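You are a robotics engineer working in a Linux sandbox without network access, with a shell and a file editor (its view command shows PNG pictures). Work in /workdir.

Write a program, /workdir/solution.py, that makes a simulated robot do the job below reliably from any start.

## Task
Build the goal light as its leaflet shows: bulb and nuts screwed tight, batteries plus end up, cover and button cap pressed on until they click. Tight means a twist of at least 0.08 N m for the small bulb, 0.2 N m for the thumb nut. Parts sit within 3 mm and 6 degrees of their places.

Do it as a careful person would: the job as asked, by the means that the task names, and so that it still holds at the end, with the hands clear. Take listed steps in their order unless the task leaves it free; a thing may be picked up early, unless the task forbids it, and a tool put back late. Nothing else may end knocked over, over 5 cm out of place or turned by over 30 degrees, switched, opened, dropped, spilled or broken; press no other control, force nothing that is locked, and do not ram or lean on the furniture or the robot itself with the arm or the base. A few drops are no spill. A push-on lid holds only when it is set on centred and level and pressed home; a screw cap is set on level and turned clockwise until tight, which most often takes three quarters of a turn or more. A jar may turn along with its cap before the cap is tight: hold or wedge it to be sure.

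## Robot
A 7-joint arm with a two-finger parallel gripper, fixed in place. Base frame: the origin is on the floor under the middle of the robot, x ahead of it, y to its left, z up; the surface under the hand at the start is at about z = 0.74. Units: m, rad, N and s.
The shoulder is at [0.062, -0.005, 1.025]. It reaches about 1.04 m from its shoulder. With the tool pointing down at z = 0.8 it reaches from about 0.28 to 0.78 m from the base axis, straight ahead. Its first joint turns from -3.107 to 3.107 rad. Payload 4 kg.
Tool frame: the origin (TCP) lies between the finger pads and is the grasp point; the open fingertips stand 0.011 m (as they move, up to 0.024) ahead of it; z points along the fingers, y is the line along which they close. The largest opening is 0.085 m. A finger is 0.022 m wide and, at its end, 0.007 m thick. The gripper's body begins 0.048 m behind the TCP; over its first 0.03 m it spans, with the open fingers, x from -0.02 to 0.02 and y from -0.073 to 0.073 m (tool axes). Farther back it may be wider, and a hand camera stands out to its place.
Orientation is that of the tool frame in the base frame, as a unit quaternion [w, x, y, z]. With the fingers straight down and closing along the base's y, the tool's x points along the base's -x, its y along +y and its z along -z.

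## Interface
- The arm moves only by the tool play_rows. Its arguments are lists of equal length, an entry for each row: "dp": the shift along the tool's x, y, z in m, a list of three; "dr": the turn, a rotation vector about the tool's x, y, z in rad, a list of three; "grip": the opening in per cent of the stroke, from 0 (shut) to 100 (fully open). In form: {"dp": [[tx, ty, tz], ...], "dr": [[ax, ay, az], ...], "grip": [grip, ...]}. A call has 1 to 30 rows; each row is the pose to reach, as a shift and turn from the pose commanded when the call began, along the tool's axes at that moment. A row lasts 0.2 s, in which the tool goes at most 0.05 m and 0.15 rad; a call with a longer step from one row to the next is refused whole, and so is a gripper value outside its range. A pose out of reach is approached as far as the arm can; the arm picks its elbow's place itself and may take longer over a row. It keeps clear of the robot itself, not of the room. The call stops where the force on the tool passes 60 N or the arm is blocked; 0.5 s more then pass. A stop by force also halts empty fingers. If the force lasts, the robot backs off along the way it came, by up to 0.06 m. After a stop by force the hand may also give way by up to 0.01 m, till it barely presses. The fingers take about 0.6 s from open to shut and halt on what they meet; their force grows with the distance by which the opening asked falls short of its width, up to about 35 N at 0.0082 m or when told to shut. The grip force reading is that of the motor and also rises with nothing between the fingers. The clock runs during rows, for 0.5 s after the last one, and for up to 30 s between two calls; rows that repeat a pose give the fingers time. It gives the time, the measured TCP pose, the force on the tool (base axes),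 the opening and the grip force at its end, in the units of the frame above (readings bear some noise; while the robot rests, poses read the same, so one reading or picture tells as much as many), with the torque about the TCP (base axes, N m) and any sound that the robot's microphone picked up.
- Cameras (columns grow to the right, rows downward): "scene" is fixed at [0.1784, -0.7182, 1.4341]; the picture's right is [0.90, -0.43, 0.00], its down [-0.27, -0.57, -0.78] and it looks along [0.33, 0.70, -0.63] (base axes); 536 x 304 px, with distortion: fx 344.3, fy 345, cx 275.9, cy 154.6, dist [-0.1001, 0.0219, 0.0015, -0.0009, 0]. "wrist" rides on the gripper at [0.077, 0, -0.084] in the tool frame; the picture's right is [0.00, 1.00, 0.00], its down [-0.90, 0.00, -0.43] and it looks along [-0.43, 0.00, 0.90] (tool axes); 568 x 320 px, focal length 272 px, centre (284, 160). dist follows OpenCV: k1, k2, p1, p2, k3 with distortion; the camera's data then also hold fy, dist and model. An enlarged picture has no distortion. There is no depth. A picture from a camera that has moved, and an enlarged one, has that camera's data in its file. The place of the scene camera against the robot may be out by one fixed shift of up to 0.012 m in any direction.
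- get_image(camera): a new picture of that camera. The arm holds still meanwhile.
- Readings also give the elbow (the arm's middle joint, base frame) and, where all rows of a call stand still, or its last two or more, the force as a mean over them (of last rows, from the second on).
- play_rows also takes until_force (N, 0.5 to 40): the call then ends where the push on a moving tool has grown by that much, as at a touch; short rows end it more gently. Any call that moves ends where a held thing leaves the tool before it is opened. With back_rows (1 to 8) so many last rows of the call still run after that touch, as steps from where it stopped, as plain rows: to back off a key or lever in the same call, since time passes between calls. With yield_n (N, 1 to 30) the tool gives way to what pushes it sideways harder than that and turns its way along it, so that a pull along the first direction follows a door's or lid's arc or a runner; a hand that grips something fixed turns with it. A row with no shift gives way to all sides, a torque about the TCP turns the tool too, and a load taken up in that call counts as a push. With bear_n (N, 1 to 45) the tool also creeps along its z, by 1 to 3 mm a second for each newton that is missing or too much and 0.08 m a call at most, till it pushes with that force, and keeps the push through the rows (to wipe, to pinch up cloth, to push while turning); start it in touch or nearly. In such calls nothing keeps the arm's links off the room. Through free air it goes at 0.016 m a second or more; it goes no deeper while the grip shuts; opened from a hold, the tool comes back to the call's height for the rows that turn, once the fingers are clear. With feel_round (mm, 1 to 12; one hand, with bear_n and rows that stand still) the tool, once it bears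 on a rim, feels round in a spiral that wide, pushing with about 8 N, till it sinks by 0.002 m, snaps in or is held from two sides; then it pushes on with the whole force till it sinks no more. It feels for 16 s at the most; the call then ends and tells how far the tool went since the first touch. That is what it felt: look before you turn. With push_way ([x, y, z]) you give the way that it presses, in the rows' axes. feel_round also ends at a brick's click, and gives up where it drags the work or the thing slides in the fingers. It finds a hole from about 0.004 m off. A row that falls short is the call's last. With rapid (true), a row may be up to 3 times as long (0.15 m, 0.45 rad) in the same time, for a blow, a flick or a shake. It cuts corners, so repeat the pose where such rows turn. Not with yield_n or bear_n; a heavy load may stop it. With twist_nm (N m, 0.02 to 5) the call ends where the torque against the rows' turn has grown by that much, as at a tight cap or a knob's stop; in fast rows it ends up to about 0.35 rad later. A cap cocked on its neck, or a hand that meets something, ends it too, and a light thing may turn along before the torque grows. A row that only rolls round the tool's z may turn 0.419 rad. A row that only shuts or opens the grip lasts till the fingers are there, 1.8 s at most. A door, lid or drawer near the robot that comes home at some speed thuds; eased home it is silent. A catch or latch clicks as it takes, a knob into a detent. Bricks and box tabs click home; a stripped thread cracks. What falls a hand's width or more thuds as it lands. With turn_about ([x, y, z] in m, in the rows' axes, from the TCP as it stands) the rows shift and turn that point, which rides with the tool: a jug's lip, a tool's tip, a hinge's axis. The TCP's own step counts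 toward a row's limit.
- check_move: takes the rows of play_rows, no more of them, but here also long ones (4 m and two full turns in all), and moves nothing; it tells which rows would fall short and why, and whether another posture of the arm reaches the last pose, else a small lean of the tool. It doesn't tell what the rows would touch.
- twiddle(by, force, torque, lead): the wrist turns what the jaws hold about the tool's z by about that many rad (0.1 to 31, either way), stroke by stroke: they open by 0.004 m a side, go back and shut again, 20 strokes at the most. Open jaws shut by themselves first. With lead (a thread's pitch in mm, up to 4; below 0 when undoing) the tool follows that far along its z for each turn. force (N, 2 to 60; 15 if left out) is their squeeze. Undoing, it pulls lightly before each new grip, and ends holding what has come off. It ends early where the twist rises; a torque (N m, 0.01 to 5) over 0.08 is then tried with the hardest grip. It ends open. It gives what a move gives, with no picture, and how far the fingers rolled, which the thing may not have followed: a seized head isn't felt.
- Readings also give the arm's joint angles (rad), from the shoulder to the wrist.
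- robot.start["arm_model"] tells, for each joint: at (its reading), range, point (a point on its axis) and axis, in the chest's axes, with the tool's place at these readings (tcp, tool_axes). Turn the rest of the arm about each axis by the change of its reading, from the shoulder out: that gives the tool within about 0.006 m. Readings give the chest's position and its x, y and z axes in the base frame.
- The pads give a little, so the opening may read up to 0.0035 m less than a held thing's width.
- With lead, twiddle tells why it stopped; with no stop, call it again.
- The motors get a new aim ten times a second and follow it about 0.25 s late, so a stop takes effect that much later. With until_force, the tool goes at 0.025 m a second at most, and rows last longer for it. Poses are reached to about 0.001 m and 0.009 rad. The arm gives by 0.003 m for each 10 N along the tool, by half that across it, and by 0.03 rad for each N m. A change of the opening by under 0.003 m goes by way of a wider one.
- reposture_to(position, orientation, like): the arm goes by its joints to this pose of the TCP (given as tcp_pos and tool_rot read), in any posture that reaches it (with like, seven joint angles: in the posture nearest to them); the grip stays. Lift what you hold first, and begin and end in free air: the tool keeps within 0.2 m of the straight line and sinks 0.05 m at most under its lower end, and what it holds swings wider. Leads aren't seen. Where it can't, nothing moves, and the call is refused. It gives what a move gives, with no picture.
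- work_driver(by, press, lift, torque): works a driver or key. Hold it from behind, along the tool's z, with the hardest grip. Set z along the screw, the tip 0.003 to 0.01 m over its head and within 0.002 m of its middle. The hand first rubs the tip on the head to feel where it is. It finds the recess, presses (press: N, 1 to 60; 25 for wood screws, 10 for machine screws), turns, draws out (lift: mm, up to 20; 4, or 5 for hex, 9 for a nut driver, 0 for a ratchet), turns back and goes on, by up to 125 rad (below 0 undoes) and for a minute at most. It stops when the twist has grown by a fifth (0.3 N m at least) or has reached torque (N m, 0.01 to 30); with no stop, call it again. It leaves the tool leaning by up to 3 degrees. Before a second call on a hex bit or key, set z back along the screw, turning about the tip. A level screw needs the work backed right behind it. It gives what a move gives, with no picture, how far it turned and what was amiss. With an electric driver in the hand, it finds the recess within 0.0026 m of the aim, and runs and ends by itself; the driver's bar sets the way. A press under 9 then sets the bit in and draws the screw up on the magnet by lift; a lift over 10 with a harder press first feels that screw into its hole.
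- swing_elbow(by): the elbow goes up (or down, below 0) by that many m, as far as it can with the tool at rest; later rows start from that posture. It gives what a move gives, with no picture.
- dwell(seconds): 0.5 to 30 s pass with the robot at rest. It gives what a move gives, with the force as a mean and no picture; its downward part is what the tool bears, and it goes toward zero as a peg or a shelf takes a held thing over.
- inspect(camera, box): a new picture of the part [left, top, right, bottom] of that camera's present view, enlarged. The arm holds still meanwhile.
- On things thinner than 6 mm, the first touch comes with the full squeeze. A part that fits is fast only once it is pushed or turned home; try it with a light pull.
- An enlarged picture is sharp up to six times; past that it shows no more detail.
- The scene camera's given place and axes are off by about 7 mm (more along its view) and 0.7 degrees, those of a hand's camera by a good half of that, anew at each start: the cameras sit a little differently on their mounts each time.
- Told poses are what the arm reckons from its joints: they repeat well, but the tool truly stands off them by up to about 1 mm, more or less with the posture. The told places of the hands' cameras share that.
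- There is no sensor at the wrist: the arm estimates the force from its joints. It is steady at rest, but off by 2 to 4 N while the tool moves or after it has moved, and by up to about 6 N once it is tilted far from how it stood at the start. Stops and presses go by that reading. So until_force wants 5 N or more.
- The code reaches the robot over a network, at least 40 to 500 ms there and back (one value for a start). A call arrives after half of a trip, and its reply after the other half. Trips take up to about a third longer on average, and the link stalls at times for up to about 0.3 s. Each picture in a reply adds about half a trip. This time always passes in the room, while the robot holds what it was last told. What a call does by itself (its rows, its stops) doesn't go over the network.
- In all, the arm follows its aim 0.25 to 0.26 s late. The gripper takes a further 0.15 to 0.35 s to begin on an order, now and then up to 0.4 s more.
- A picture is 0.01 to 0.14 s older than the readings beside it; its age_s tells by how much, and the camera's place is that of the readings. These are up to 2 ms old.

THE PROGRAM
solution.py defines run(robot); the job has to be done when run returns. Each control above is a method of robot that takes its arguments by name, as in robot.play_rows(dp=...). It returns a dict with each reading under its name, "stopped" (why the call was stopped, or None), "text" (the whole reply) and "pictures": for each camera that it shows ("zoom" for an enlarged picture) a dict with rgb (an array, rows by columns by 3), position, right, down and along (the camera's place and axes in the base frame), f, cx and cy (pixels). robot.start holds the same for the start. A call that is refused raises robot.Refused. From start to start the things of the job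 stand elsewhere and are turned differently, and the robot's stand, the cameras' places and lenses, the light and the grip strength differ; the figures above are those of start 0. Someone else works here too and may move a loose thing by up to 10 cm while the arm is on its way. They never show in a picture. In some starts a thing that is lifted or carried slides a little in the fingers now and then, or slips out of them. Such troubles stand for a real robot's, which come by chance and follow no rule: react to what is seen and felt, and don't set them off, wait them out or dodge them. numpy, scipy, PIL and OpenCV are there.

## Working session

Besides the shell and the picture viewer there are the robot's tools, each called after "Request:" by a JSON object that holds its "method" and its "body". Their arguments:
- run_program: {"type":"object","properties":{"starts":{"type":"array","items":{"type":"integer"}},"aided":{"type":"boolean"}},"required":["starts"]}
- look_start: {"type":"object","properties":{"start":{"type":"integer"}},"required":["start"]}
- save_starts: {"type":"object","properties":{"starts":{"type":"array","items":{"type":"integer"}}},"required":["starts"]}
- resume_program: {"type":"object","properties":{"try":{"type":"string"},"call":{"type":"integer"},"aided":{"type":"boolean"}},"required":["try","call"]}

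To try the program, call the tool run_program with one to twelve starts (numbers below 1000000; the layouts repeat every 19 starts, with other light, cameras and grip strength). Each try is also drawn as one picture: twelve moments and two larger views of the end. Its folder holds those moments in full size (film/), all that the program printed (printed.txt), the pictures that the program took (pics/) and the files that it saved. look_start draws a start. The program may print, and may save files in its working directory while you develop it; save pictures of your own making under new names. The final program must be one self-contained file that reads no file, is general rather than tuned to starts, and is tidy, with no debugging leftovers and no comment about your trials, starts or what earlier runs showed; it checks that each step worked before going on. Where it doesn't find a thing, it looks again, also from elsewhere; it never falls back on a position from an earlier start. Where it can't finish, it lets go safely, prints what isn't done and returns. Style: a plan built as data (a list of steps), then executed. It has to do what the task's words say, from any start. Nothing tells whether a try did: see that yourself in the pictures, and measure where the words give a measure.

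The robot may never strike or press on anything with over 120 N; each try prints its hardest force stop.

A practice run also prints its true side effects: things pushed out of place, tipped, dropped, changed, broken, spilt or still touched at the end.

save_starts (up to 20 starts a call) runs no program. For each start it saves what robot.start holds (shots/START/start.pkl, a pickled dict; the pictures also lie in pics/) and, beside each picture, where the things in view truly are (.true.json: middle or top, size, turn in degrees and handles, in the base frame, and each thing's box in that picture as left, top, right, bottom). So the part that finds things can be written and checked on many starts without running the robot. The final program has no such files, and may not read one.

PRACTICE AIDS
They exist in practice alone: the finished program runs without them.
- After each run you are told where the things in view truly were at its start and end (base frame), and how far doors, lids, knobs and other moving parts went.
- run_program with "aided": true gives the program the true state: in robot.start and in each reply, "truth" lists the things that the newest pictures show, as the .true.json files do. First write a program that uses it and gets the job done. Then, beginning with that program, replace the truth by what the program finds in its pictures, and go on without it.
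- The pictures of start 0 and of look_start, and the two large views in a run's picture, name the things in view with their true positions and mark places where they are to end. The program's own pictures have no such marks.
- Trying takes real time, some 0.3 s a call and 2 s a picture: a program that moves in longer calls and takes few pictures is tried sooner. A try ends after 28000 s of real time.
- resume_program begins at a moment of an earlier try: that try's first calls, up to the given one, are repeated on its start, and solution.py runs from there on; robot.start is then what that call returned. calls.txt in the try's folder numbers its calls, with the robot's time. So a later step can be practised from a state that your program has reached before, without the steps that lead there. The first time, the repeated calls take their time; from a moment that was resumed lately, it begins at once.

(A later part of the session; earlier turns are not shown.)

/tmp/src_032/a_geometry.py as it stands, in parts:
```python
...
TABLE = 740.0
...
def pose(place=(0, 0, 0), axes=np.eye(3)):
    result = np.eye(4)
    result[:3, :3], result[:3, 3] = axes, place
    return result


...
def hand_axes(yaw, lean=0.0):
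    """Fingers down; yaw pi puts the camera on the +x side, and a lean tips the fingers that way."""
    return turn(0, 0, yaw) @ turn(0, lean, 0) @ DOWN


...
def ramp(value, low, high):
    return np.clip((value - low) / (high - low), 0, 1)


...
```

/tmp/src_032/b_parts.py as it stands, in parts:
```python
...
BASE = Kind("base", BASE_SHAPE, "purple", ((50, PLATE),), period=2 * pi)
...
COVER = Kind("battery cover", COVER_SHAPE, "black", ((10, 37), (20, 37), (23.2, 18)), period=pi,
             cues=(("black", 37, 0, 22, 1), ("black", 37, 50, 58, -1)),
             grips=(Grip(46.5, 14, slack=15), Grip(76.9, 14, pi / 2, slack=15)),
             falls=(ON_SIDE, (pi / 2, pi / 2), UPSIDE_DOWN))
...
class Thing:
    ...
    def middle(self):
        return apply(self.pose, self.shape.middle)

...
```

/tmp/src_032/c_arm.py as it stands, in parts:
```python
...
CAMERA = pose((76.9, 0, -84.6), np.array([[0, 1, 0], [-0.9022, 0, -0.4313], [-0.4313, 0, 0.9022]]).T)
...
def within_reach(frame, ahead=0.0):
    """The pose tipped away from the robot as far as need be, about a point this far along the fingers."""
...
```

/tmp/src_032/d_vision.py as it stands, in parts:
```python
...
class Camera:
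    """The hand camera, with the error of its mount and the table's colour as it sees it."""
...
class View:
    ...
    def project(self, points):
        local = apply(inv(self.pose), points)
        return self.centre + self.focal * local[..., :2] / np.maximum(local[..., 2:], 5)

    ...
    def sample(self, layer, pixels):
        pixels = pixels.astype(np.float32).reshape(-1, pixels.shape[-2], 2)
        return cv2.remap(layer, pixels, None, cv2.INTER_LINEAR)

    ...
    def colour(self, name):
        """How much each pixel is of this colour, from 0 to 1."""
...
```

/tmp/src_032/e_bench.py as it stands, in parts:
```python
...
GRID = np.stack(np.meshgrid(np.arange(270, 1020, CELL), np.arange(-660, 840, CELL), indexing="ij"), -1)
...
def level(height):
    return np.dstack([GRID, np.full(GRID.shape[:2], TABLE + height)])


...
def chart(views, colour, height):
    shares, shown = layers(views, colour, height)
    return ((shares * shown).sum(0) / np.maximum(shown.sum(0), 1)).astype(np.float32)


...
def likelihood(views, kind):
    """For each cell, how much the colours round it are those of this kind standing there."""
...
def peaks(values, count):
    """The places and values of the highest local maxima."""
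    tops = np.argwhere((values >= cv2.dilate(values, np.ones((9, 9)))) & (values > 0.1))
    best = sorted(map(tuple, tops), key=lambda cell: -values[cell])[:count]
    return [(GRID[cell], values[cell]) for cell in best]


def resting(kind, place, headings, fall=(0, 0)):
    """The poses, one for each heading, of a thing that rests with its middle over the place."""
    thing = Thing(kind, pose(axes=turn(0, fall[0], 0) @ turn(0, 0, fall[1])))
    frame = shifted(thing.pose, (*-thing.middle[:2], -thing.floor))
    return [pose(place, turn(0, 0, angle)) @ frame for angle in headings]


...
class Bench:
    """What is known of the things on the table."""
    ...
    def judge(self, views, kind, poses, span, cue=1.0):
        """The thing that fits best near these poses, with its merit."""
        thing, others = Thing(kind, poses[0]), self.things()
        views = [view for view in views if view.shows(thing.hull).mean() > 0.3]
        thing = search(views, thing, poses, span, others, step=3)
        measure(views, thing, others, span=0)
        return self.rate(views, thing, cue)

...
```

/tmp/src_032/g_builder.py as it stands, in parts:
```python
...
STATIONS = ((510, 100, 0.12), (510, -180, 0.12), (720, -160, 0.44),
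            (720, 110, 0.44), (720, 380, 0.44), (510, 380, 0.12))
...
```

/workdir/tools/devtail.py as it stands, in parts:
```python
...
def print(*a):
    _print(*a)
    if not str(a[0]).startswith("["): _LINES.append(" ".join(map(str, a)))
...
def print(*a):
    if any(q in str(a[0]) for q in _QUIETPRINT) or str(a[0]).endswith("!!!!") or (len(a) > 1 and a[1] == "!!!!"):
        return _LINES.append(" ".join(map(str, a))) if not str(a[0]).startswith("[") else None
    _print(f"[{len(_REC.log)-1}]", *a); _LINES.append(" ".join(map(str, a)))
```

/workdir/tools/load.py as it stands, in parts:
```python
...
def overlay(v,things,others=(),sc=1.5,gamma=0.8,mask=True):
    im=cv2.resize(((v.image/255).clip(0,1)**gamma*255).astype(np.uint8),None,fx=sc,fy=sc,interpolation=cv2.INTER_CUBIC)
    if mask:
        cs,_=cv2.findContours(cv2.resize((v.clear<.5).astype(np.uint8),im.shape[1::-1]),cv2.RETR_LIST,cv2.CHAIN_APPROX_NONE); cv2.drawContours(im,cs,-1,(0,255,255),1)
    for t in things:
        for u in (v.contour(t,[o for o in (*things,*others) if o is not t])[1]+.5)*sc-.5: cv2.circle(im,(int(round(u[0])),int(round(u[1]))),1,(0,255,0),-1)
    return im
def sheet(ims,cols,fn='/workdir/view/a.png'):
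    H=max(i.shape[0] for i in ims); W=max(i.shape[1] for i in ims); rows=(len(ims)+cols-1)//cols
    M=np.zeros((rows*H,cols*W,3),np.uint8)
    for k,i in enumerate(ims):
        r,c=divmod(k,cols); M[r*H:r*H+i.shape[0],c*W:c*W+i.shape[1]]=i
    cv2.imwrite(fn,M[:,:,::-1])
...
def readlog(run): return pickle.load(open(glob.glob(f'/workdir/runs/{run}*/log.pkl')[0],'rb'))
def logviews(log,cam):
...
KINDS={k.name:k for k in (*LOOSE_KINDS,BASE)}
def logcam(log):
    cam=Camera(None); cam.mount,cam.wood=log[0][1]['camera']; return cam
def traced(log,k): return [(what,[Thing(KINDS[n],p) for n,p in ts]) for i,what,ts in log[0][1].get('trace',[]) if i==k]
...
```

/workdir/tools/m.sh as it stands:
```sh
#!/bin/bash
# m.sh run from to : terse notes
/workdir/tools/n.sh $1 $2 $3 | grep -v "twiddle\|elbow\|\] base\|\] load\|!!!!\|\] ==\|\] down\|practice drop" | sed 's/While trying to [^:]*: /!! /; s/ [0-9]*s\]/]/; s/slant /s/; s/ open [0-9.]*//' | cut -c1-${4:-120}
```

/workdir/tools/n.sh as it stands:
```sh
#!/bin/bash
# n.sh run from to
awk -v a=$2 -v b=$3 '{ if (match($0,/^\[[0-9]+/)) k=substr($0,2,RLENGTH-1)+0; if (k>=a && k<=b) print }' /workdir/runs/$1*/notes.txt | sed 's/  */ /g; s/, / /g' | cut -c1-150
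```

Request:
{"method": "run_program", "body": {"starts": [54,55,56,57,58,59,60,61]}}

```text
start 54: the program ran to its end; ended at 1032 s after 476 calls; force stops 0; side effects: none; picture: runs/032_start54/film.png
truly, at the start (base frame, m): lamp reflector middle [0.407, -0.058, 0.768], turned 179.0 degrees; red lens middle [0.657, 0.205, 0.786], turned -130.0 degrees; wire guard middle [0.445, 0.35, 0.798], turned 4.0 degrees; blue battery middle [0.799, -0.231, 0.765], turned -62.0 degrees; blue battery middle [0.515, -0.252, 0.765], turned 113.0 degrees; small bulb middle [0.459, 0.024, 0.764], turned -33.0 degrees; thumb nut middle [0.717, -0.341, 0.747], turned 163.0 degrees; thumb nut middle [0.684, -0.138, 0.747], turned -30.0 degrees; battery cover middle [0.711, -0.213, 0.758], turned 95.0 degrees; yellow button cap middle [0.434, -0.358, 0.749], turned -110.0 degrees; bulb rest middle [0.535, 0.185, 0.749], turned -90.0 degrees; goal light base middle [0.57, -0.013, 0.769], turned -90.0 degrees
truly, at the end (base frame, m): red lens middle [0.569, 0.034, 0.814], turned -153.0 degrees; wire guard middle [0.569, 0.035, 0.826], turned -90.0 degrees; thumb nut middle [0.568, -0.035, 0.779], turned 118.0 degrees; thumb nut middle [0.568, 0.105, 0.779], turned 126.0 degrees; battery cover middle [0.598, -0.107, 0.807], turned 90.0 degrees; yellow button cap middle [0.536, -0.107, 0.781], turned -68.0 degrees; goal light base middle [0.568, -0.013, 0.769], turned -90.0 degrees; bulb rest middle [0.535, 0.185, 0.749], turned -90.0 degrees; goal light leaflet middle [0.859, 0.069, 0.873], turned -97.0 degrees
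truly, parts that move: neck spring turns from 0 (shut) to 10 (open) degrees: 0 at the start, 0 to 0 on the way, 0 at the end
[90] While trying to set the reflector: the reflector does not sit in its place.
[352] While trying to put in the second battery: a move was cut short (stopped in row 8: the held thing left the tool; the commanded pose is now the measured one).
[476] cpu 150 sim 1032 calls 477

start 55: the program ran to its end; ended at 1064 s after 480 calls; force stops 0; side effects: none; picture: runs/032_start55/film.png
truly, at the start (base frame, m): lamp reflector middle [0.497, 0.158, 0.768], turned -146.0 degrees; red lens middle [0.418, 0.314, 0.786], turned 152.0 degrees; wire guard middle [0.673, 0.557, 0.798], turned 156.0 degrees; blue battery middle [0.769, 0.07, 0.765], turned -15.0 degrees; blue battery middle [0.666, -0.163, 0.765], turned 153.0 degrees; small bulb middle [0.565, 0.212, 0.764], turned 119.0 degrees; thumb nut middle [0.73, -0.215, 0.747], turned -32.0 degrees; thumb nut middle [0.778, 0.015, 0.747], turned -106.0 degrees; battery cover middle [0.775, -0.068, 0.758], turned 98.0 degrees; yellow button cap middle [0.626, -0.064, 0.749], turned -126.0 degrees; neck spring middle [0.65, -0.385, 0.855], turned to 0.0 degrees (shut 0.0, open 10.0); goalie body middle [0.644, -0.385, 0.786], turned -90.0 degrees; tiny puck middle [0.635, -0.31, 0.745], turned -90.0 degrees; bobblehead plinth middle [0.655, -0.5, 0.752], turned -90.0 degrees; polar bear head middle [0.649, -0.615, 0.772], turned 0.0 degrees
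truly, at the end (base frame, m): red lens middle [0.669, 0.184, 0.814], turned 115.0 degrees; wire guard middle [0.669, 0.184, 0.826], turned 90.0 degrees; thumb nut middle [0.669, 0.114, 0.779], turned -98.0 degrees; thumb nut middle [0.669, 0.254, 0.779], turned -159.0 degrees; battery cover middle [0.698, 0.042, 0.807], turned 90.0 degrees; yellow button cap middle [0.636, 0.042, 0.781], turned -119.0 degrees; goal light base middle [0.669, 0.137, 0.769], turned -90.0 degrees; bulb rest middle [0.635, 0.335, 0.749], turned -90.0 degrees
truly, parts that move: neck spring turns from 0 (shut) to 10 (open) degrees: 0 at the start, 0 to 0 on the way, 0 at the end
[296] While trying to put in the first battery: a move was cut short (stopped in row 1: the held thing left the tool; the commanded pose is now the measured one).
[480] cpu 106 sim 1064 calls 481

start 56: the program ran to its end; ended at 1013 s after 396 calls; force stops 0; side effects: none; picture: runs/032_start56/film.png
truly, at the start (base frame, m): lamp reflector middle [0.618, 0.34, 0.768], turned -145.0 degrees; red lens middle [0.402, 0.216, 0.786], turned -17.0 degrees; wire guard middle [0.447, 0.465, 0.798], turned 21.0 degrees; blue battery middle [0.673, 0.099, 0.765], turned 75.0 degrees; blue battery middle [0.573, -0.034, 0.765], turned 12.0 degrees; small bulb middle [0.709, 0.422, 0.764], turned -136.0 degrees; thumb nut middle [0.692, -0.042, 0.747], turned 123.0 degrees; thumb nut middle [0.404, 0.069, 0.747], turned 79.0 degrees; battery cover middle [0.756, -0.142, 0.758], turned 22.0 degrees; yellow button cap middle [0.368, -0.009, 0.749], turned -124.0 degrees; neck spring middle [0.55, -0.385, 0.855], turned to 0.0 degrees (shut 0.0, open 10.0); tiny puck middle [0.535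, -0.31, 0.745], turned -90.0 degrees; goalie body middle [0.544, -0.385, 0.786], turned -90.0 degrees; goal light base middle [0.57, 0.137, 0.769], turned -90.0 degrees
truly, at the end (base frame, m): red lens middle [0.567, 0.186, 0.814], turned -45.0 degrees; wire guard middle [0.568, 0.186, 0.826], turned -89.0 degrees; thumb nut middle [0.568, 0.116, 0.779], turned 149.0 degrees; thumb nut middle [0.567, 0.256, 0.779], turned 157.0 degrees; battery cover middle [0.599, 0.044, 0.807], turned -90.0 degrees; yellow button cap middle [0.537, 0.043, 0.781], turned -123.0 degrees; goal light base middle [0.568, 0.138, 0.769], turned -90.0 degrees; bulb rest middle [0.535, 0.335, 0.749], turned -90.0 degrees; goal light leaflet middle [0.85, 0.182, 0.873], turned -92.0 degrees
truly, parts that move: neck spring turns from 0 (shut) to 10 (open) degrees: 0 at the start, 0 to 0 on the way, 0 at the end
[33] While trying to screw in the bulb: no bulb is where one was expected.
[396] cpu 64 sim 1013 calls 397

start 57: the program ran to its end; ended at 999 s after 412 calls; force stops 0; side effects: none; picture: runs/032_start57/film.png
truly, at the start (base frame, m): lamp reflector middle [0.457, 0.15, 0.768], turned 130.0 degrees; red lens middle [0.65, 0.234, 0.786], turned 146.0 degrees; wire guard middle [0.408, 0.259, 0.798], turned -2.0 degrees; blue battery middle [0.394, -0.018, 0.765], turned -57.0 degrees; blue battery middle [0.419, -0.07, 0.765], turned 151.0 degrees; small bulb middle [0.696, 0.01, 0.764], turned -66.0 degrees; thumb nut middle [0.546, -0.294, 0.747], turned 96.0 degrees; thumb nut middle [0.458, 0.014, 0.747], turned -93.0 degrees; battery cover middle [0.634, -0.392, 0.758], turned 118.0 degrees; yellow button cap middle [0.418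, -0.319, 0.749], turned 132.0 degrees; neck spring middle [0.55, -0.535, 0.855], turned to 0.0 degrees (shut 0.0, open 10.0); goal light base middle [0.57, -0.013, 0.769], turned -90.0 degrees; tiny puck middle [0.535, -0.46, 0.745], turned -90.0 degrees; goalie body middle [0.544, -0.535, 0.786], turned -90.0 degrees
truly, at the end (base frame, m): red lens middle [0.569, 0.035, 0.814], turned 123.0 degrees; wire guard middle [0.569, 0.036, 0.826], turned -91.0 degrees; thumb nut middle [0.568, -0.034, 0.779], turned 42.0 degrees; thumb nut middle [0.571, 0.106, 0.779], turned -40.0 degrees; battery cover middle [0.597, -0.107, 0.808], turned -91.0 degrees; yellow button cap middle [0.535, -0.106, 0.781], turned 177.0 degrees; goal light base middle [0.569, -0.012, 0.769], turned -91.0 degrees; bulb rest middle [0.535, 0.185, 0.749], turned -90.0 degrees; goal light leaflet middle [0.875, -0.046, 0.873], turned -85.0 degrees
truly, parts that move: neck spring turns from 0 (shut) to 10 (open) degrees: 0 at the start, 0 to 0 on the way, 0 at the end
[240] While trying to put in the first battery: a move was cut short (stopped in row 1: the held thing left the tool; the commanded pose is now the measured one).
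[412] cpu 67 sim 999 calls 413

start 58: the program ran to its end; ended at 969 s after 427 calls; force stops 0; side effects: none; picture: runs/032_start58/film.png
truly, at the start (base frame, m): lamp reflector middle [0.626, 0.309, 0.768], turned -49.0 degrees; red lens middle [0.384, 0.409, 0.786], turned 41.0 degrees; wire guard middle [0.611, 0.523, 0.798], turned -11.0 degrees; blue battery middle [0.475, 0.057, 0.765], turned 100.0 degrees; blue battery middle [0.412, 0.029, 0.765], turned -38.0 degrees; small bulb middle [0.718, 0.317, 0.764], turned 178.0 degrees; thumb nut middle [0.48, -0.08, 0.747], turned 173.0 degrees; thumb nut middle [0.672, 0.111, 0.747], turned 137.0 degrees; battery cover middle [0.604, -0.297, 0.758], turned 125.0 degrees; yellow button cap middle [0.633, -0.156, 0.749], turned 48.0 degrees; goal light base middle [0.57, 0.087, 0.769], turned -90.0 degrees; bulb rest middle [0.535, 0.285, 0.749], turned -90.0 degrees
truly, at the end (base frame, m): red lens middle [0.569, 0.135, 0.814], turned -12.0 degrees; wire guard middle [0.569, 0.136, 0.826], turned -90.0 degrees; thumb nut middle [0.569, 0.066, 0.779], turned 95.0 degrees; thumb nut middle [0.57, 0.206, 0.779], turned -116.0 degrees; battery cover middle [0.598, -0.007, 0.807], turned 89.0 degrees; yellow button cap middle [0.536, -0.006, 0.781], turned 63.0 degrees; goal light base middle [0.569, 0.088, 0.769], turned -91.0 degrees; bulb rest middle [0.535, 0.285, 0.749], turned -90.0 degrees; goal light leaflet middle [0.862, 0.087, 0.873], turned -89.0 degrees
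truly, parts that move: neck spring turns from 0 (shut) to 10 (open) degrees: 0 at the start, 0 to 0 on the way, 0 at the end
[157] While trying to set the guard: a move was cut short (stopped in row 7: the held thing left the tool; the commanded pose is now the measured one).
[427] cpu 262 sim 969 calls 428

start 59: the program ran to its end; ended at 891 s after 387 calls; force stops 0; side effects: none; picture: runs/032_start59/film.png
truly, at the start (base frame, m): lamp reflector middle [0.745, 0.486, 0.768], turned 60.0 degrees; red lens middle [0.4, 0.178, 0.786], turned 142.0 degrees; wire guard middle [0.486, 0.464, 0.798], turned -113.0 degrees; blue battery middle [0.633, -0.161, 0.765], turned 98.0 degrees; blue battery middle [0.753, 0.087, 0.765], turned 121.0 degrees; small bulb middle [0.756, 0.36, 0.764], turned 163.0 degrees; thumb nut middle [0.401, -0.095, 0.747], turned -29.0 degrees; thumb nut middle [0.474, 0.013, 0.747], turned -18.0 degrees; battery cover middle [0.648, -0.24, 0.758], turned 94.0 degrees; yellow button cap middle [0.743, -0.102, 0.749], turned 94.0 degrees; neck spring middle [0.6, -0.435, 0.855], turned to 0.0 degrees (shut 0.0, open 10.0); tiny puck middle [0.585, -0.36, 0.745], turned -90.0 degrees; goalie body middle [0.594, -0.435, 0.786], turned -90.0 degrees
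truly, at the end (base frame, m): red lens middle [0.619, 0.134, 0.814], turned 111.0 degrees; wire guard middle [0.619, 0.134, 0.826], turned -90.0 degrees; thumb nut middle [0.618, 0.064, 0.779], turned -99.0 degrees; thumb nut middle [0.619, 0.204, 0.779], turned 77.0 degrees; battery cover middle [0.648, -0.008, 0.807], turned 90.0 degrees; yellow button cap middle [0.586, -0.007, 0.782], turned -161.0 degrees; goal light base middle [0.618, 0.087, 0.769], turned -90.0 degrees; bulb rest middle [0.585, 0.285, 0.749], turned -90.0 degrees; goal light leaflet middle [0.904, 0.118, 0.873], turned -95.0 degrees
truly, parts that move: neck spring turns from 0 (shut) to 10 (open) degrees: 0 at the start, 0 to 0 on the way, 0 at the end
[387] cpu 46 sim 890 calls 388

start 60: the program ran to its end; ended at 1325 s after 563 calls; force stops 0; side effects: none; picture: runs/032_start60/film.png
truly, at the start (base frame, m): lamp reflector middle [0.774, 0.383, 0.768], turned 7.0 degrees; red lens middle [0.39, 0.203, 0.786], turned -73.0 degrees; wire guard middle [0.593, 0.49, 0.798], turned 80.0 degrees; blue battery middle [0.473, -0.176, 0.765], turned -103.0 degrees; blue battery middle [0.478, -0.053, 0.765], turned 92.0 degrees; small bulb middle [0.684, 0.194, 0.764], turned 2.0 degrees; thumb nut middle [0.626, -0.132, 0.747], turned 7.0 degrees; thumb nut middle [0.536, -0.038, 0.747], turned -155.0 degrees; battery cover middle [0.63, -0.297, 0.758], turned -38.0 degrees; yellow button cap middle [0.375, -0.192, 0.749], turned 148.0 degrees; goal light base middle [0.57, 0.137, 0.769], turned -90.0 degrees; bulb rest middle [0.535, 0.335, 0.749], turned -90.0 degrees
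truly, at the end (base frame, m): red lens middle [0.567, 0.185, 0.814], turned -102.0 degrees; wire guard middle [0.568, 0.184, 0.826], turned 90.0 degrees; thumb nut middle [0.567, 0.115, 0.779], turned -64.0 degrees; thumb nut middle [0.567, 0.255, 0.779], turned -131.0 degrees; battery cover middle [0.597, 0.043, 0.807], turned 90.0 degrees; yellow button cap middle [0.535, 0.043, 0.781], turned 179.0 degrees; goal light base middle [0.567, 0.138, 0.769], turned -90.0 degrees; bulb rest middle [0.535, 0.335, 0.749], turned -90.0 degrees; goal light leaflet middle [0.87, 0.104, 0.873], turned -82.0 degrees
truly, parts that move: neck spring turns from 0 (shut) to 10 (open) degrees: 0 at the start, 0 to 0 on the way, 0 at the end
[76] While trying to set the reflector: the fingers did not close on the reflector.
[189] While trying to set the guard: a move was cut short (stopped in row 7: the held thing left the tool; the commanded pose is now the measured one).
[230] While trying to set the guard: a move was cut short (stopped in row 7: the held thing left the tool; the commanded pose is now the measured one).
[436] While trying to put in the second battery: a move was cut short (stopped in row 6: the held thing left the tool; the commanded pose is now the measured one).
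[563] cpu 557 sim 1325 calls 564

start 61: the program ran to its end; ended at 1057 s after 415 calls; force stops 0; side effects: none; picture: runs/032_start61/film.png
truly, at the start (base frame, m): lamp reflector middle [0.416, 0.077, 0.768], turned 73.0 degrees; red lens middle [0.672, 0.313, 0.786], turned -31.0 degrees; wire guard middle [0.49, 0.324, 0.798], turned 147.0 degrees; blue battery middle [0.663, -0.195, 0.765], turned -152.0 degrees; blue battery middle [0.697, -0.144, 0.765], turned -164.0 degrees; small bulb middle [0.382, -0.085, 0.764], turned -159.0 degrees; thumb nut middle [0.539, -0.192, 0.747], turned -152.0 degrees; thumb nut middle [0.748, -0.289, 0.747], turned 173.0 degrees; battery cover middle [0.602, -0.328, 0.758], turned 146.0 degrees; yellow button cap middle [0.452, -0.253, 0.749], turned -15.0 degrees; neck spring middle [0.55, -0.535, 0.855], turned to 0.0 degrees (shut 0.0, open 10.0); tiny puck middle [0.535, -0.46, 0.745], turned -90.0 degrees; goalie body middle [0.544, -0.535, 0.786], turned -90.0 degrees
truly, at the end (base frame, m): red lens middle [0.569, 0.036, 0.814], turned -99.0 degrees; wire guard middle [0.568, 0.036, 0.826], turned 90.0 degrees; thumb nut middle [0.57, 0.106, 0.779], turned 23.0 degrees; thumb nut middle [0.569, -0.034, 0.779], turned 19.0 degrees; battery cover middle [0.598, -0.106, 0.807], turned 90.0 degrees; yellow button cap middle [0.536, -0.106, 0.781], turned 15.0 degrees; goal light base middle [0.569, -0.012, 0.769], turned -90.0 degrees; bulb rest middle [0.535, 0.185, 0.749], turned -90.0 degrees; goal light leaflet middle [0.859, 0.029, 0.873], turned -87.0 degrees
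truly, parts that move: neck spring turns from 0 (shut) to 10 (open) degrees: 0 at the start, 0 to 0 on the way, 0 at the end
[331] While trying to press on the cover: no battery cover is to be seen.
[415] cpu 192 sim 1057 calls 416
```

```bash
cd /workdir; for d in runs/032*; do echo "$d"; grep "\] *seat\|twiddle 0.[13][43]\|While" $d/notes.txt | sed 's/, / /g; s/  */ /g' | awk '/\] seat/{printf "S%s z%s t%s | ",$4,$7,$10} /twiddle/{printf "T%s:%s%s ",$4,$6,$7} /While/{printf "!! "}' | tr -d '[]'; echo; done; tools/m.sh 032_start54 60 135; tools/m.sh 032_start60 60 115; tools/m.sh 032_start61 290 380
```

```text
runs/032_start54
T0.14:twist S0.65 z0.8 t-0.0 | S0.74 z0.4 t-11.7 | !! S0.73 z0.4 t-11.5 | S0.73 z0.3 t0.1 | S0.89 z1.3 t0.0 | S0.63 z0.2 t-0.7 | T0.33: S0.73 z0.3 t-0.0 | T0.33: S0.8 z-1.2 t-0.0 | S0.69 z0.9 t0.0 | !! S0.76 z0.9 t-0.0 | S0.79 z-0.3 t-0.4 | S0.85 z-0.7 t-0.0 | 
runs/032_start55
T0.14:twist S0.64 z0.5 t0.0 | S0.76 z0.0 t-0.3 | S0.88 z0.7 t0.0 | S0.64 z0.1 t-0.6 | T0.33: S0.72 z-0.0 t-0.0 | T0.33: S0.78 z-0.7 t0.0 | !! S0.24 z27.3 t-0.0 | S0.68 z0.2 t-0.0 | S0.74 z0.3 t0.0 | S0.78 z-0.6 t-0.3 | S0.79 z-0.6 t0.0 | 
runs/032_start56
!! T0.14:twist S0.66 z0.9 t0.0 | S0.75 z0.6 t-0.4 | S0.89 z1.9 t-0.0 | S0.65 z0.3 t-0.1 | T0.33:twist S0.68 z1.0 t-0.0 | T0.33:twist S0.76 z0.4 t-0.0 | S0.68 z0.0 t-0.0 | S0.75 z0.6 t-0.0 | S0.81 z0.1 t-0.5 | S0.84 z-0.3 t0.0 | 
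runs/032_start57
T0.14:twist S0.64 z0.8 t0.0 | S0.78 z0.3 t-0.3 | S0.88 z1.2 t-0.0 | S0.63 z-0.2 t-0.8 | T0.33: S0.74 z-1.2 t-0.0 | T0.33: S0.76 z-0.2 t0.0 | !! S0.14 z28.0 t0.0 | S0.64 z0.3 t0.0 | S0.72 z0.5 t-0.0 | S0.75 z0.6 t-0.4 | S0.84 z-0.5 t0.0 | 
runs/032_start58
T0.14:twist S0.64 z0.8 t0.0 | S0.78 z0.1 t-0.5 | S0.89 z1.2 t0.0 | !! S0.19 z0.0 t-157.9 | S0.89 z0.9 t0.0 | S0.62 z-0.3 t-0.1 | T0.33:twist S0.69 z-0.2 t-0.0 | T0.33:twist S0.76 z-0.1 t0.0 | S0.66 z-0.3 t0.0 | S0.74 z0.6 t-0.0 | S0.76 z-0.5 t-0.3 | S0.85 z-0.3 t-0.0 | 
runs/032_start59
T0.14:twist S0.61 z0.4 t0.0 | S0.75 z0.3 t0.1 | S0.89 z1.2 t0.0 | S0.65 z0.6 t0.0 | T0.33: S0.75 z-0.2 t-0.0 | T0.33: S0.76 z0.2 t0.0 | S0.66 z0.4 t0.0 | S0.73 z1.0 t0.0 | S0.77 z0.2 t-0.2 | S0.85 z0.5 t0.0 | 
runs/032_start60
T0.14:twist S0.61 z0.8 t0.0 | !! S0.77 z0.1 t1.4 | S0.9 z0.8 t0.0 | !! S0.21 z-0.6 t-150.9 | S0.89 z0.9 t0.0 | !! S0.21 z-0.9 t-150.5 | S0.89 z1.0 t0.0 | S0.64 z0.2 t0.1 | T0.33:twist S0.71 z-0.5 t-0.0 | T0.33:twist S0.75 z0.2 t0.0 | S0.66 z0.9 t0.0 | !! S0.15 z26.0 t-0.0 | S0.75 z0.6 t0.0 | S0.77 z-0.1 t0.0 | S0.86 z-0.7 t-0.0 | 
runs/032_start61
T0.14:twist S0.61 z0.5 t0.0 | S0.74 z0.3 t-0.3 | S0.88 z-0.6 t-0.0 | S0.64 z-0.4 t-1.0 | T0.33:twist S0.75 z-2.3 t0.0 | T0.33: S0.78 z-0.3 t-0.0 | S0.67 z-0.5 t0.0 | S0.73 z0.9 t-0.0 | !! S0.74 z-0.5 t0.4 | S0.85 z-0.4 t-0.0 | 
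[65] seat 0.65 [-0.1 0.0 0.8 0.0 0.2 -0.0] | 0.65 [-0.1 0.0 0.8 0.0 0.3 -0.0] 0.9100000262260437
[65] take reflector s0.0 tilt 0.0 roll -1.41 w 47 back 0.0 room 40.0 leaves 0 direct
[68] confirm reflector [406.1 -57.73] 0.79 0.35
[71] confirm reflector [406.03 -57.74] 0.76 0.14
[74] closed 46.7 [0.17 0.04 -0.4]
[90] seat 0.74 [-0.4 0.3 0.4 0.4 0.3 -11.7] | 0.74 [-0.4 0.3 0.5 0.4 0.3 -11.7] 0.7599999904632568
!! the reflector does not sit in its place.
[104] found rest:1.51 lens:1.48 n cap:1.46 cover:1.43 b nut:1.37 b nut:1.26 ttery:1.24 ttery:1.20 guard:1.14
[107] seat 0.73 [-0.3 0.3 0.4 0.3 0.1 -11.5] | 0.73 [-0.3 0.3 0.5 0.3 0.1 -11.5] 0.7699999809265137
[116] identify reflector [568.0 35.67 796.6] 1.04/s3.14/z28 0.83/s1.57/z28 0.81/s1.57/z28 0.39/s0.00/z28 | 1.40/s0.00/z2
[116] take reflector s0.0 tilt 0.0 roll -0.18 w 47 back 0.0 room 3.57 leaves 0 direct
[119] confirm reflector [568.42 35.75] 0.7 0.39
[122] confirm reflector [568.17 35.6] 0.75 0.29
[125] closed 46.7 [-0.29 -0.52 -0.2]
[130] seat 0.73 [0.4 -0.4 0.3 0.6 0.1 0.1] | 0.73 [0.4 -0.4 0.3 0.6 0.1 0.1] 0.6100000143051147
[130] take lens s0.0 tilt 0.0 roll 0.06 w 58 back 0.0 room 32.37 leaves 0 direct
[133] confirm lens [655.62 204.4] 0.82 0.71
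[66] seat 0.61 [-0.1 -0.0 0.8 0.3 0.3 0.0] | 0.61 [-0.2 -0.0 0.7 0.4 0.6 0.0] 0.8299999833106995
[66] take reflector s0.0 tilt 0.4 roll -0.39 w 47 back 0.0 room 14.6 leaves 0 
[69] confirm reflector [773.29 384.09] 0.82 1.88
[72] confirm reflector [773.24 383.7] 0.85 0.55
[75] closed 34.8 [0.04 -0.22 -0.64]
!! the fingers did not close on the reflector.
[90] found n cap:1.50 lens:1.42 rest:1.39 b nut:1.31 cover:1.28 b nut:1.22 guard:1.16 ector:1.29? ttery:1.07? ttery:1.04
[99] identify reflector [775.02 376.09 768.0] 1.41/s0.00/z0 1.24/s0.00/z0 0.94/s3.14/z0 0.93/s3.14/z0 | 1.43/s0.00/z0 1.
[99] take reflector s0.0 tilt 0.5 roll -0.76 w 47 back 0.0 room 16.09 leaves 0 
[102] confirm reflector [775.0 376.08] 0.84 0.06
[105] confirm reflector [774.93 376.24] 0.8 0.29
[108] closed 46.4 [0.16 0.33 0.15]
[114] put down [413.75 78.43 740.33] 0.0 740.26
[114] take reflector s0.0 tilt 0.0 roll -2.57 w 47 back 0.0 room 34.59 leaves 0 direct
[302] seat 0.73 [-0.0 -0.5 0.9 0.3 0.1 -0.0] | 0.74 [0.1 -0.8 1.1 -0.4 -0.3 0.0] 0.6100000143051147
[311] identify battery cover [769.16 179.57 763.25] 0.90/s1.57/z0 0.74/s0.00/z0 0.51/s1.57/z0 0.47/s1.57/z0 | 0.53/s0.15
[321] identify battery cover [789.67 -132.24 763.25] 0.91/s1.57/z0 0.89/s1.57/z0 0.86/s0.00/z0 0.74/s1.57/z0 | 0.84/s0.2
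[331] identify battery cover [788.01 -87.35 763.25] 0.78/s1.57/z0 0.60/s0.00/z0 0.52/s1.57/z0 0.51/s1.57/z0 | 0.74/s0.09
!! no battery cover is to be seen.
[347] found rest:1.49 n cap:1.47 cover:1.26?
[357] identify battery cover [602.52 -327.89 758.5] 1.48/s0.00/z0 1.17/s3.14/z0 0.90/s1.57/z0 0.89/s1.57/z0 | 1.48/s0.01
[357] take battery cover s0.0 tilt 0.0 roll -0.06 w 46.5 back 0 room 40.0 leaves 0 direct
[360] confirm battery cover [602.58 -327.91] 0.84 0.12
[363] confirm battery cover [602.38 -328.11] 0.85 0.3
[366] closed 46.8 [-0.18 0.01 -0.36]
[380] pressed 47.47 ['heard: snap']
```

```bash
cd /workdir; cat > /tmp/s.py <<'E'
from load import *
ims=[]
for s in range(54,62):
    run=f'032_start{s}'; log=readlog(run); V=logviews(log,logcam(log))
    tr=log[0][1]['trace']
    last=lambda name:[i for i,w,ts in tr if w=='seat' and ts[0][0]==name][-1]
    for k in (last('reflector'),last('battery')):
        im=overlay(V[k],[],sc=0.68,mask=False); cv2.putText(im,f'{s}:{k}',(4,16),0,0.55,(255,255,0),2); ims.append(im)
sheet(ims,4)
E
tools/py /tmp/s.py; ls runs/032_start54/pics | head -8; ls runs/032_start54/pics | wc -l
```

```text
000_scene.json
000_scene.png
000_wrist.json
000_wrist.png
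006_wrist.json
006_wrist.png
009_wrist.json
009_wrist.png
262
```

View /workdir/view/a.png

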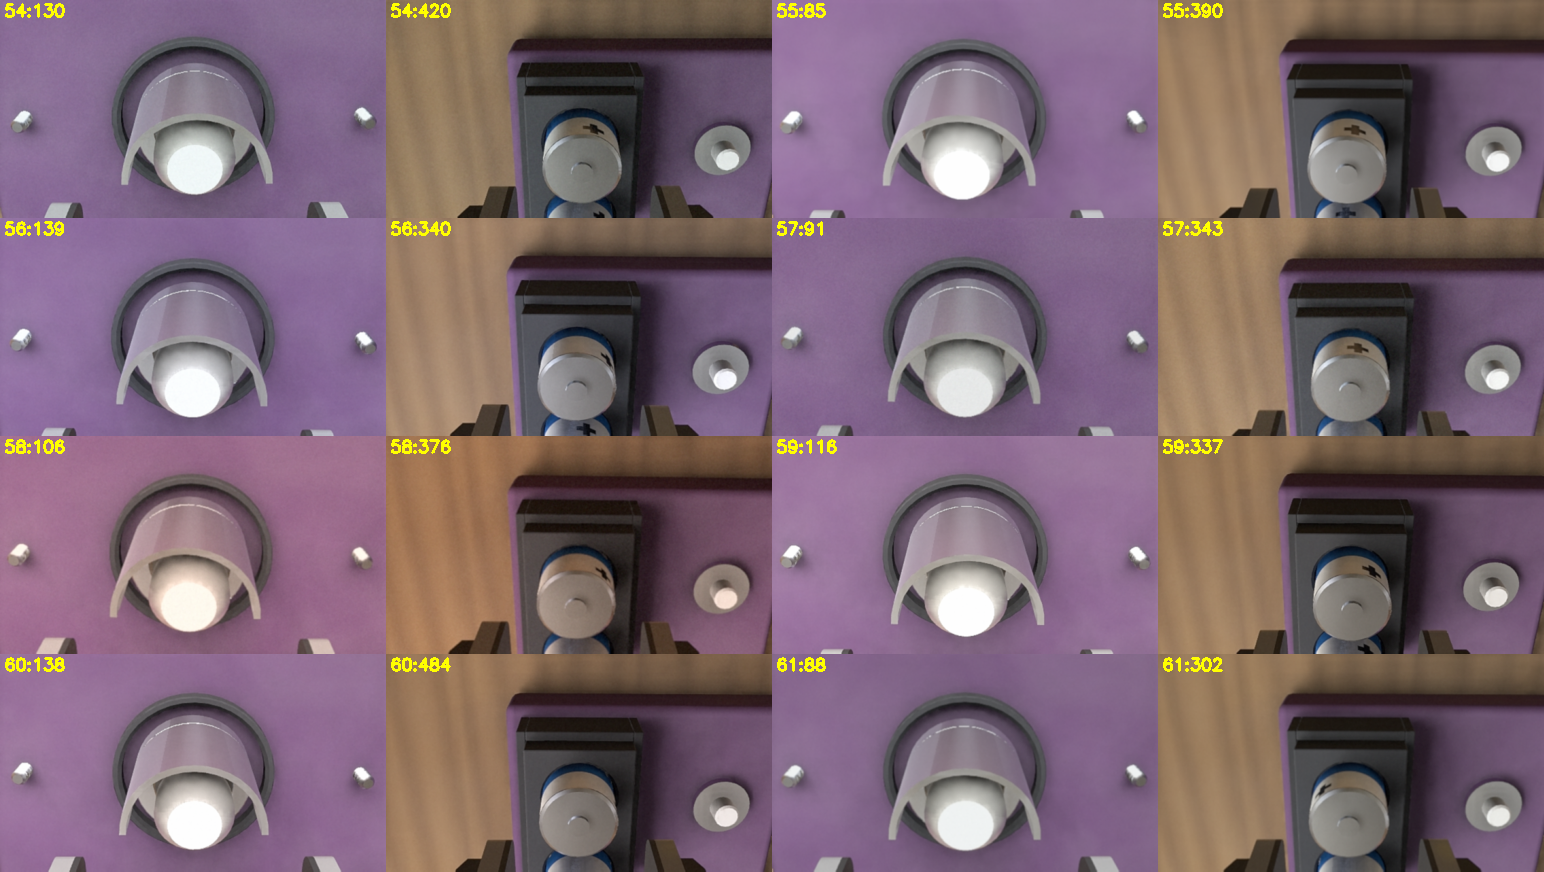

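```bash
cd /workdir; grep "found" runs/032_start61/notes.txt | cut -c1-200; grep "take reflector" runs/032_start60/notes.txt; cat > /tmp/s.py <<'E'
from load import *
ims=[]
run='032_start61'; log=readlog(run); V=logviews(log,logcam(log)); ks=sorted(V)
f=[ts for i,w,ts in log[0][1]['trace'] if w=='found'][0]
things=[Thing(KINDS[n],p) for n,p in f]
for k in ks[:3]:
    im=overlay(V[k],things,sc=0.95,mask=False); cv2.putText(im,f'61:{k}',(4,16),0,0.55,(255,255,0),2); ims.append(im)
run='032_start60'; log=readlog(run); V=logviews(log,logcam(log))
for k in (69,72,102,105,109,max(j for j in V if j<=99)):
    im=overlay(V[k],[t for w,ts in traced(log,k) if w!='base' for t in ts[:1]],sc=0.95,mask=True); cv2.putText(im,f'60:{k}',(4,16),0,0.55,(255,255,0),2); ims.append(im)
sheet(ims,3)
E
tools/py /tmp/s.py
```

```text
[27 42s]    found n cap:1.49  rest:1.42 lens:1.41 b nut:1.34 ector:1.34 b nut:1.30 bulb:1.30 ttery:1.16 ttery:1.15 guard:1.08 cover:0.83?
[347 920s]    found  rest:1.49 n cap:1.47 cover:1.26?
[66 164s]   take reflector slant 0.0 tilt 0.4 roll -0.39 w 47 open 65 back 0.0 room 14.6 leaves 0 
[99 243s]   take reflector slant 0.0 tilt 0.5 roll -0.76 w 47 open 65 back 0.0 room 16.09 leaves 0 
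[114 301s]   take reflector slant 0.0 tilt 0.0 roll -2.57 w 47 open 65 back 0.0 room 34.59 leaves 0 direct
```

View /workdir/view/a.png

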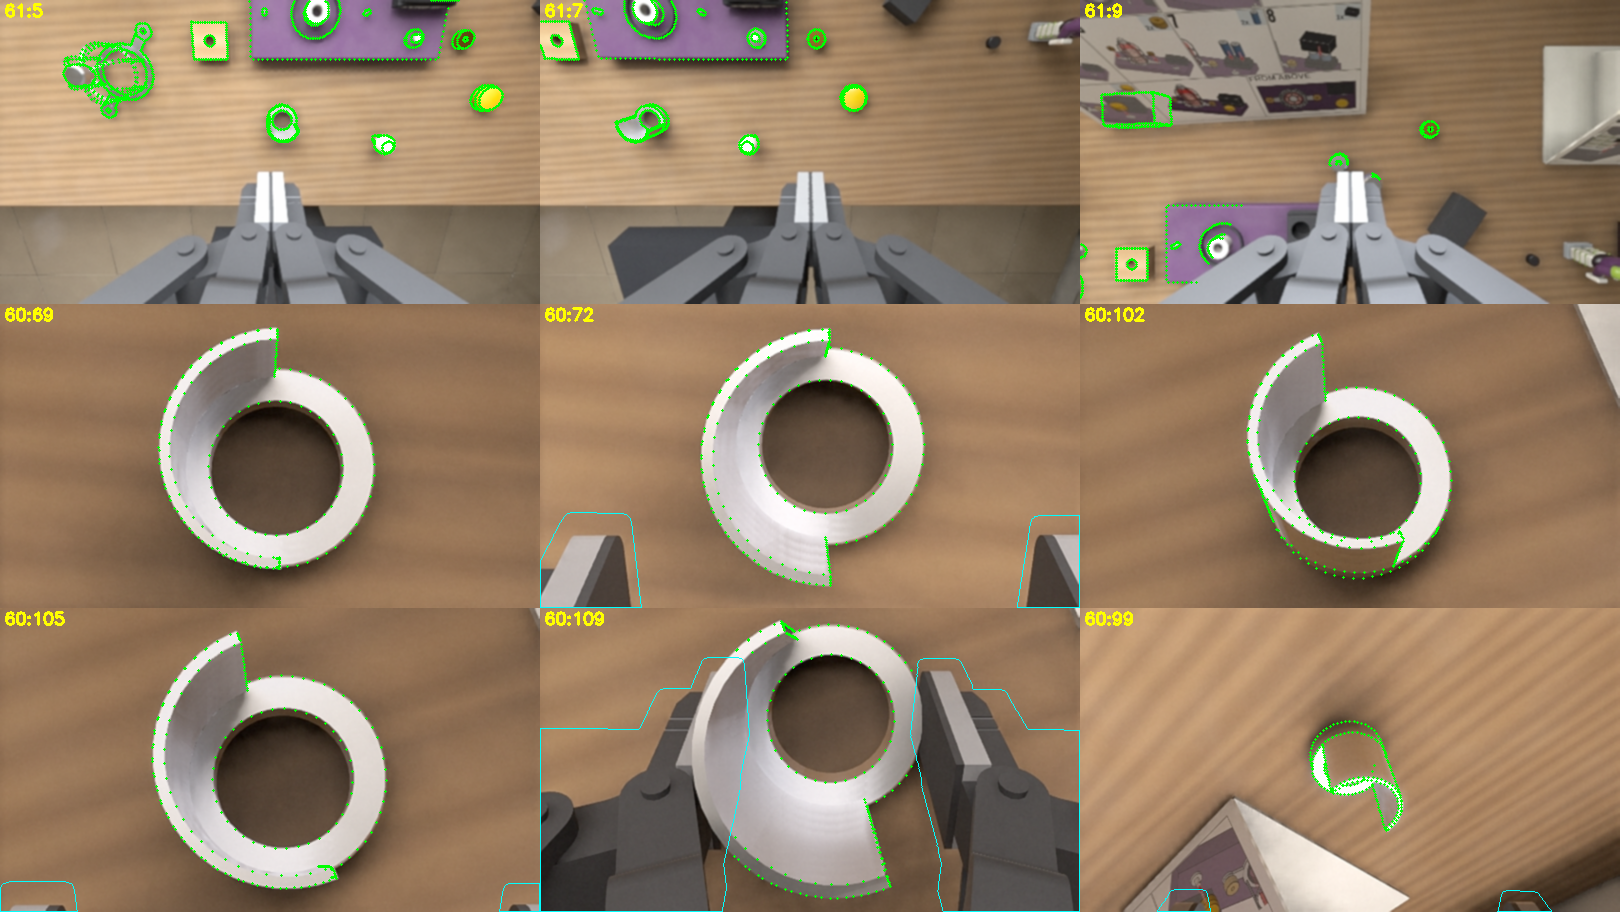

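```bash
cd /workdir; cat > /tmp/t.py <<'E'
from load import *
run='032_start61'; log=readlog(run); V=logviews(log,logcam(log)); ks=sorted(V)
views=[V[k] for k in ks[:6]]
b=Bench(); f=[ts for i,w,ts in log[0][1]['trace'] if w=='found'][0]
b.base=Thing(BASE,f[0][1],sure=True)
near = 1 - 0.6 * ramp(norm(GRID - b.base.middle[:2], axis=2), 400, 520)
ground = near * (cv2.blur(chart(views, "foreign", 10), (51, 51)) < 0.7)
L=likelihood(views,COVER)
for p,c in peaks(L*ground,10): print(p,c)
i=np.argmin(norm(GRID-(602,-328),axis=2)); i=np.unravel_index(i,L.shape); print('true',L[i],ground[i])
t=b.judge(views,COVER,resting(COVER,(602,-328,TABLE),np.arange(0,pi,.13)),12,L[i]); print(t.merit,t.middle)
ims=[(np.dstack([v.colour('black')]*3)*255).astype(np.uint8) for v in views[:3]]+[np.dstack([(np.clip(x,0,1)*255).astype(np.uint8)[::-1,::-1]]*3) for x in (chart(views,'black',37),L,ground)]
sheet(ims,3)
E
tools/py /tmp/t.py
```

```text
[ 597. -108.] 0.9980742931365967
[ 603. -279.] 0.7277131080627441
[774. 165.] 0.47122910618782043
[ 624. -354.] 0.3569534718990326
[ 807. -159.] 0.34811756014823914
[471. 669.] 0.3093148231506348
[789. -75.] 0.3065727949142456
[786.  12.] 0.28642311692237854
[528. 612.] 0.2586855888366699
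[ 873. -198.] 0.24764591455459595
true -0.019640073 1.0
1.131638674253326 [ 602.21 -327.64  758.5 ]
```

View /workdir/view/a.png

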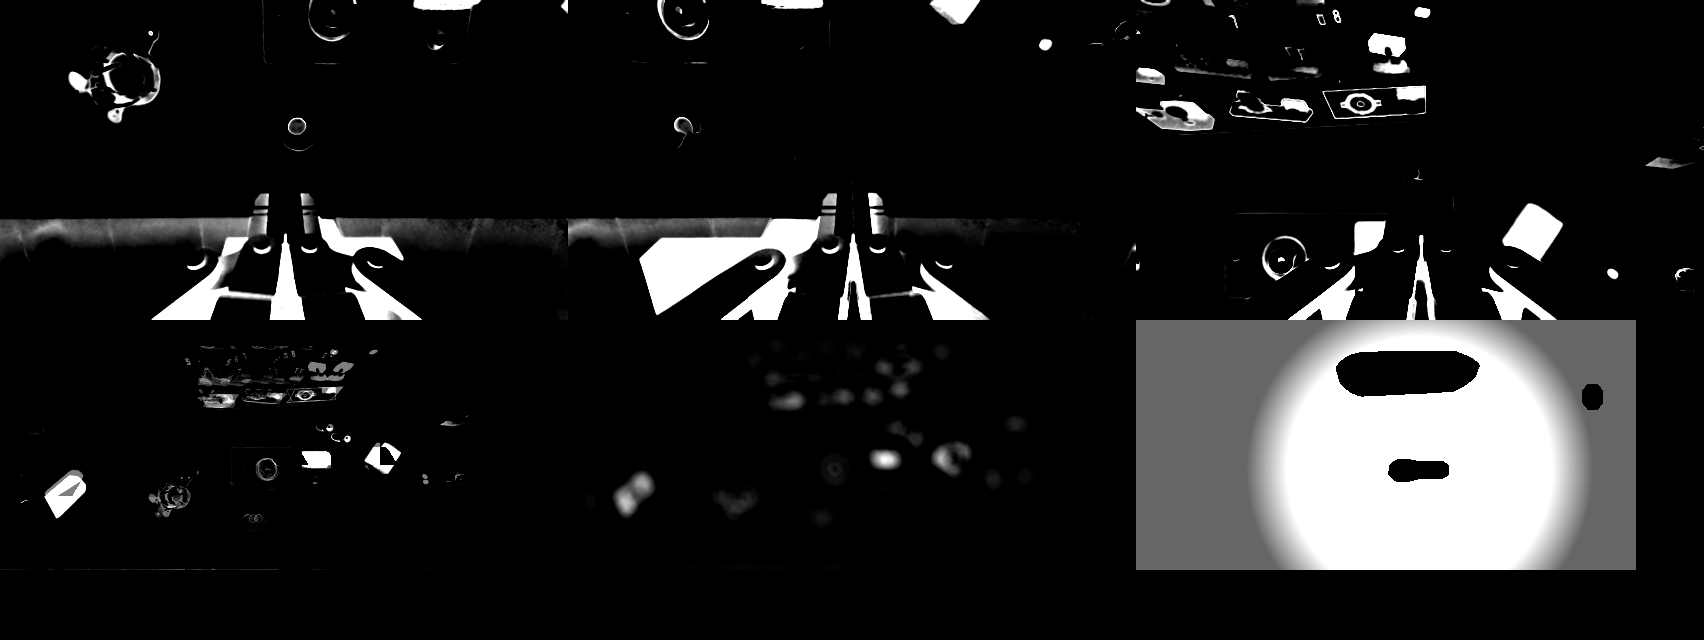

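```bash
cd /workdir; cat > /tmp/cov.py <<'E'
from load import *
import json
def cover(stations,shift=(0,0),H=430):
    cam=Camera(None); views=[]
    for x,y,lean in stations:
        axes=hand_axes(pi,lean); eye=(*np.add((x,y),shift),TABLE+H)
        st=within_reach(pose(eye-axes@CAMERA[:3,3],axes))
        views.append(View(cam,dict(f=272,cx=284,cy=160,rgb=np.zeros((320,568,3),np.uint8)),st,0))
    return [sum(v.sample(v.clear,v.project(level(h)))>0.99 for v in views) for h in (0,20,50,90)]
pts=[]
for f in glob.glob('/workdir/shots/*/pics/000_scene.true.json')+glob.glob('/workdir/shots/*/pics/000_wrist.true.json'):
    d=json.load(open(f)); 
    for t in (d if isinstance(d,list) else d.get('things',[])):
        if any(w in t.get('name','') for w in ('reflector','lens','guard','battery','small bulb','nut','button cap')): pts.append(np.array(t.get('middle',t.get('top')))[:2]*1e3)
pts=np.array(pts); print(len(pts),pts.min(0),pts.max(0))
def draw(c):
    im=np.array([[200,0,0],[200,200,0],[0,160,0],[0,200,200]],np.uint8)[np.minimum(c,3)]
    for p in pts: cv2.circle(im,(int((p[1]+660)/3),int((p[0]-270)/3)),1,(0,0,0),-1)
    return np.pad(im[::-1,::-1],((2,2),(2,2),(0,0)))
if __name__=='__main__':
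    ims=[draw(c) for c in cover(STATIONS)[:3]]
    for S in (((510,100,.12),(510,-180,.12),(560,-330,.3),(720,-160,.44),(720,110,.44),(720,380,.44),(560,500,.3),(510,380,.12)),
              ((540,100,.16),(540,-180,.16),(700,-160,.40),(700,110,.40),(700,380,.40),(540,380,.16))):
        ims+=[draw(c) for c in cover(S)[:3]]
    sheet(ims,3)
E
tools/py /tmp/cov.py
```

```text
Traceback (most recent call last):
  File "/tmp/cov.py", line 14, in <module>
    if any(w in t.get('name','') for w in ('reflector','lens','guard','battery','small bulb','nut','button cap')): pts.append(np.array(t.get('middle',t.get('top')))[:2]*1e3)
                                                                                                                              ~~~~~~~~~~~~~~~~~~~~~~~~~~~~~~~~~~~~~~^^^^
IndexError: too many indices for array: array is 0-dimensional, but 1 were indexed
```

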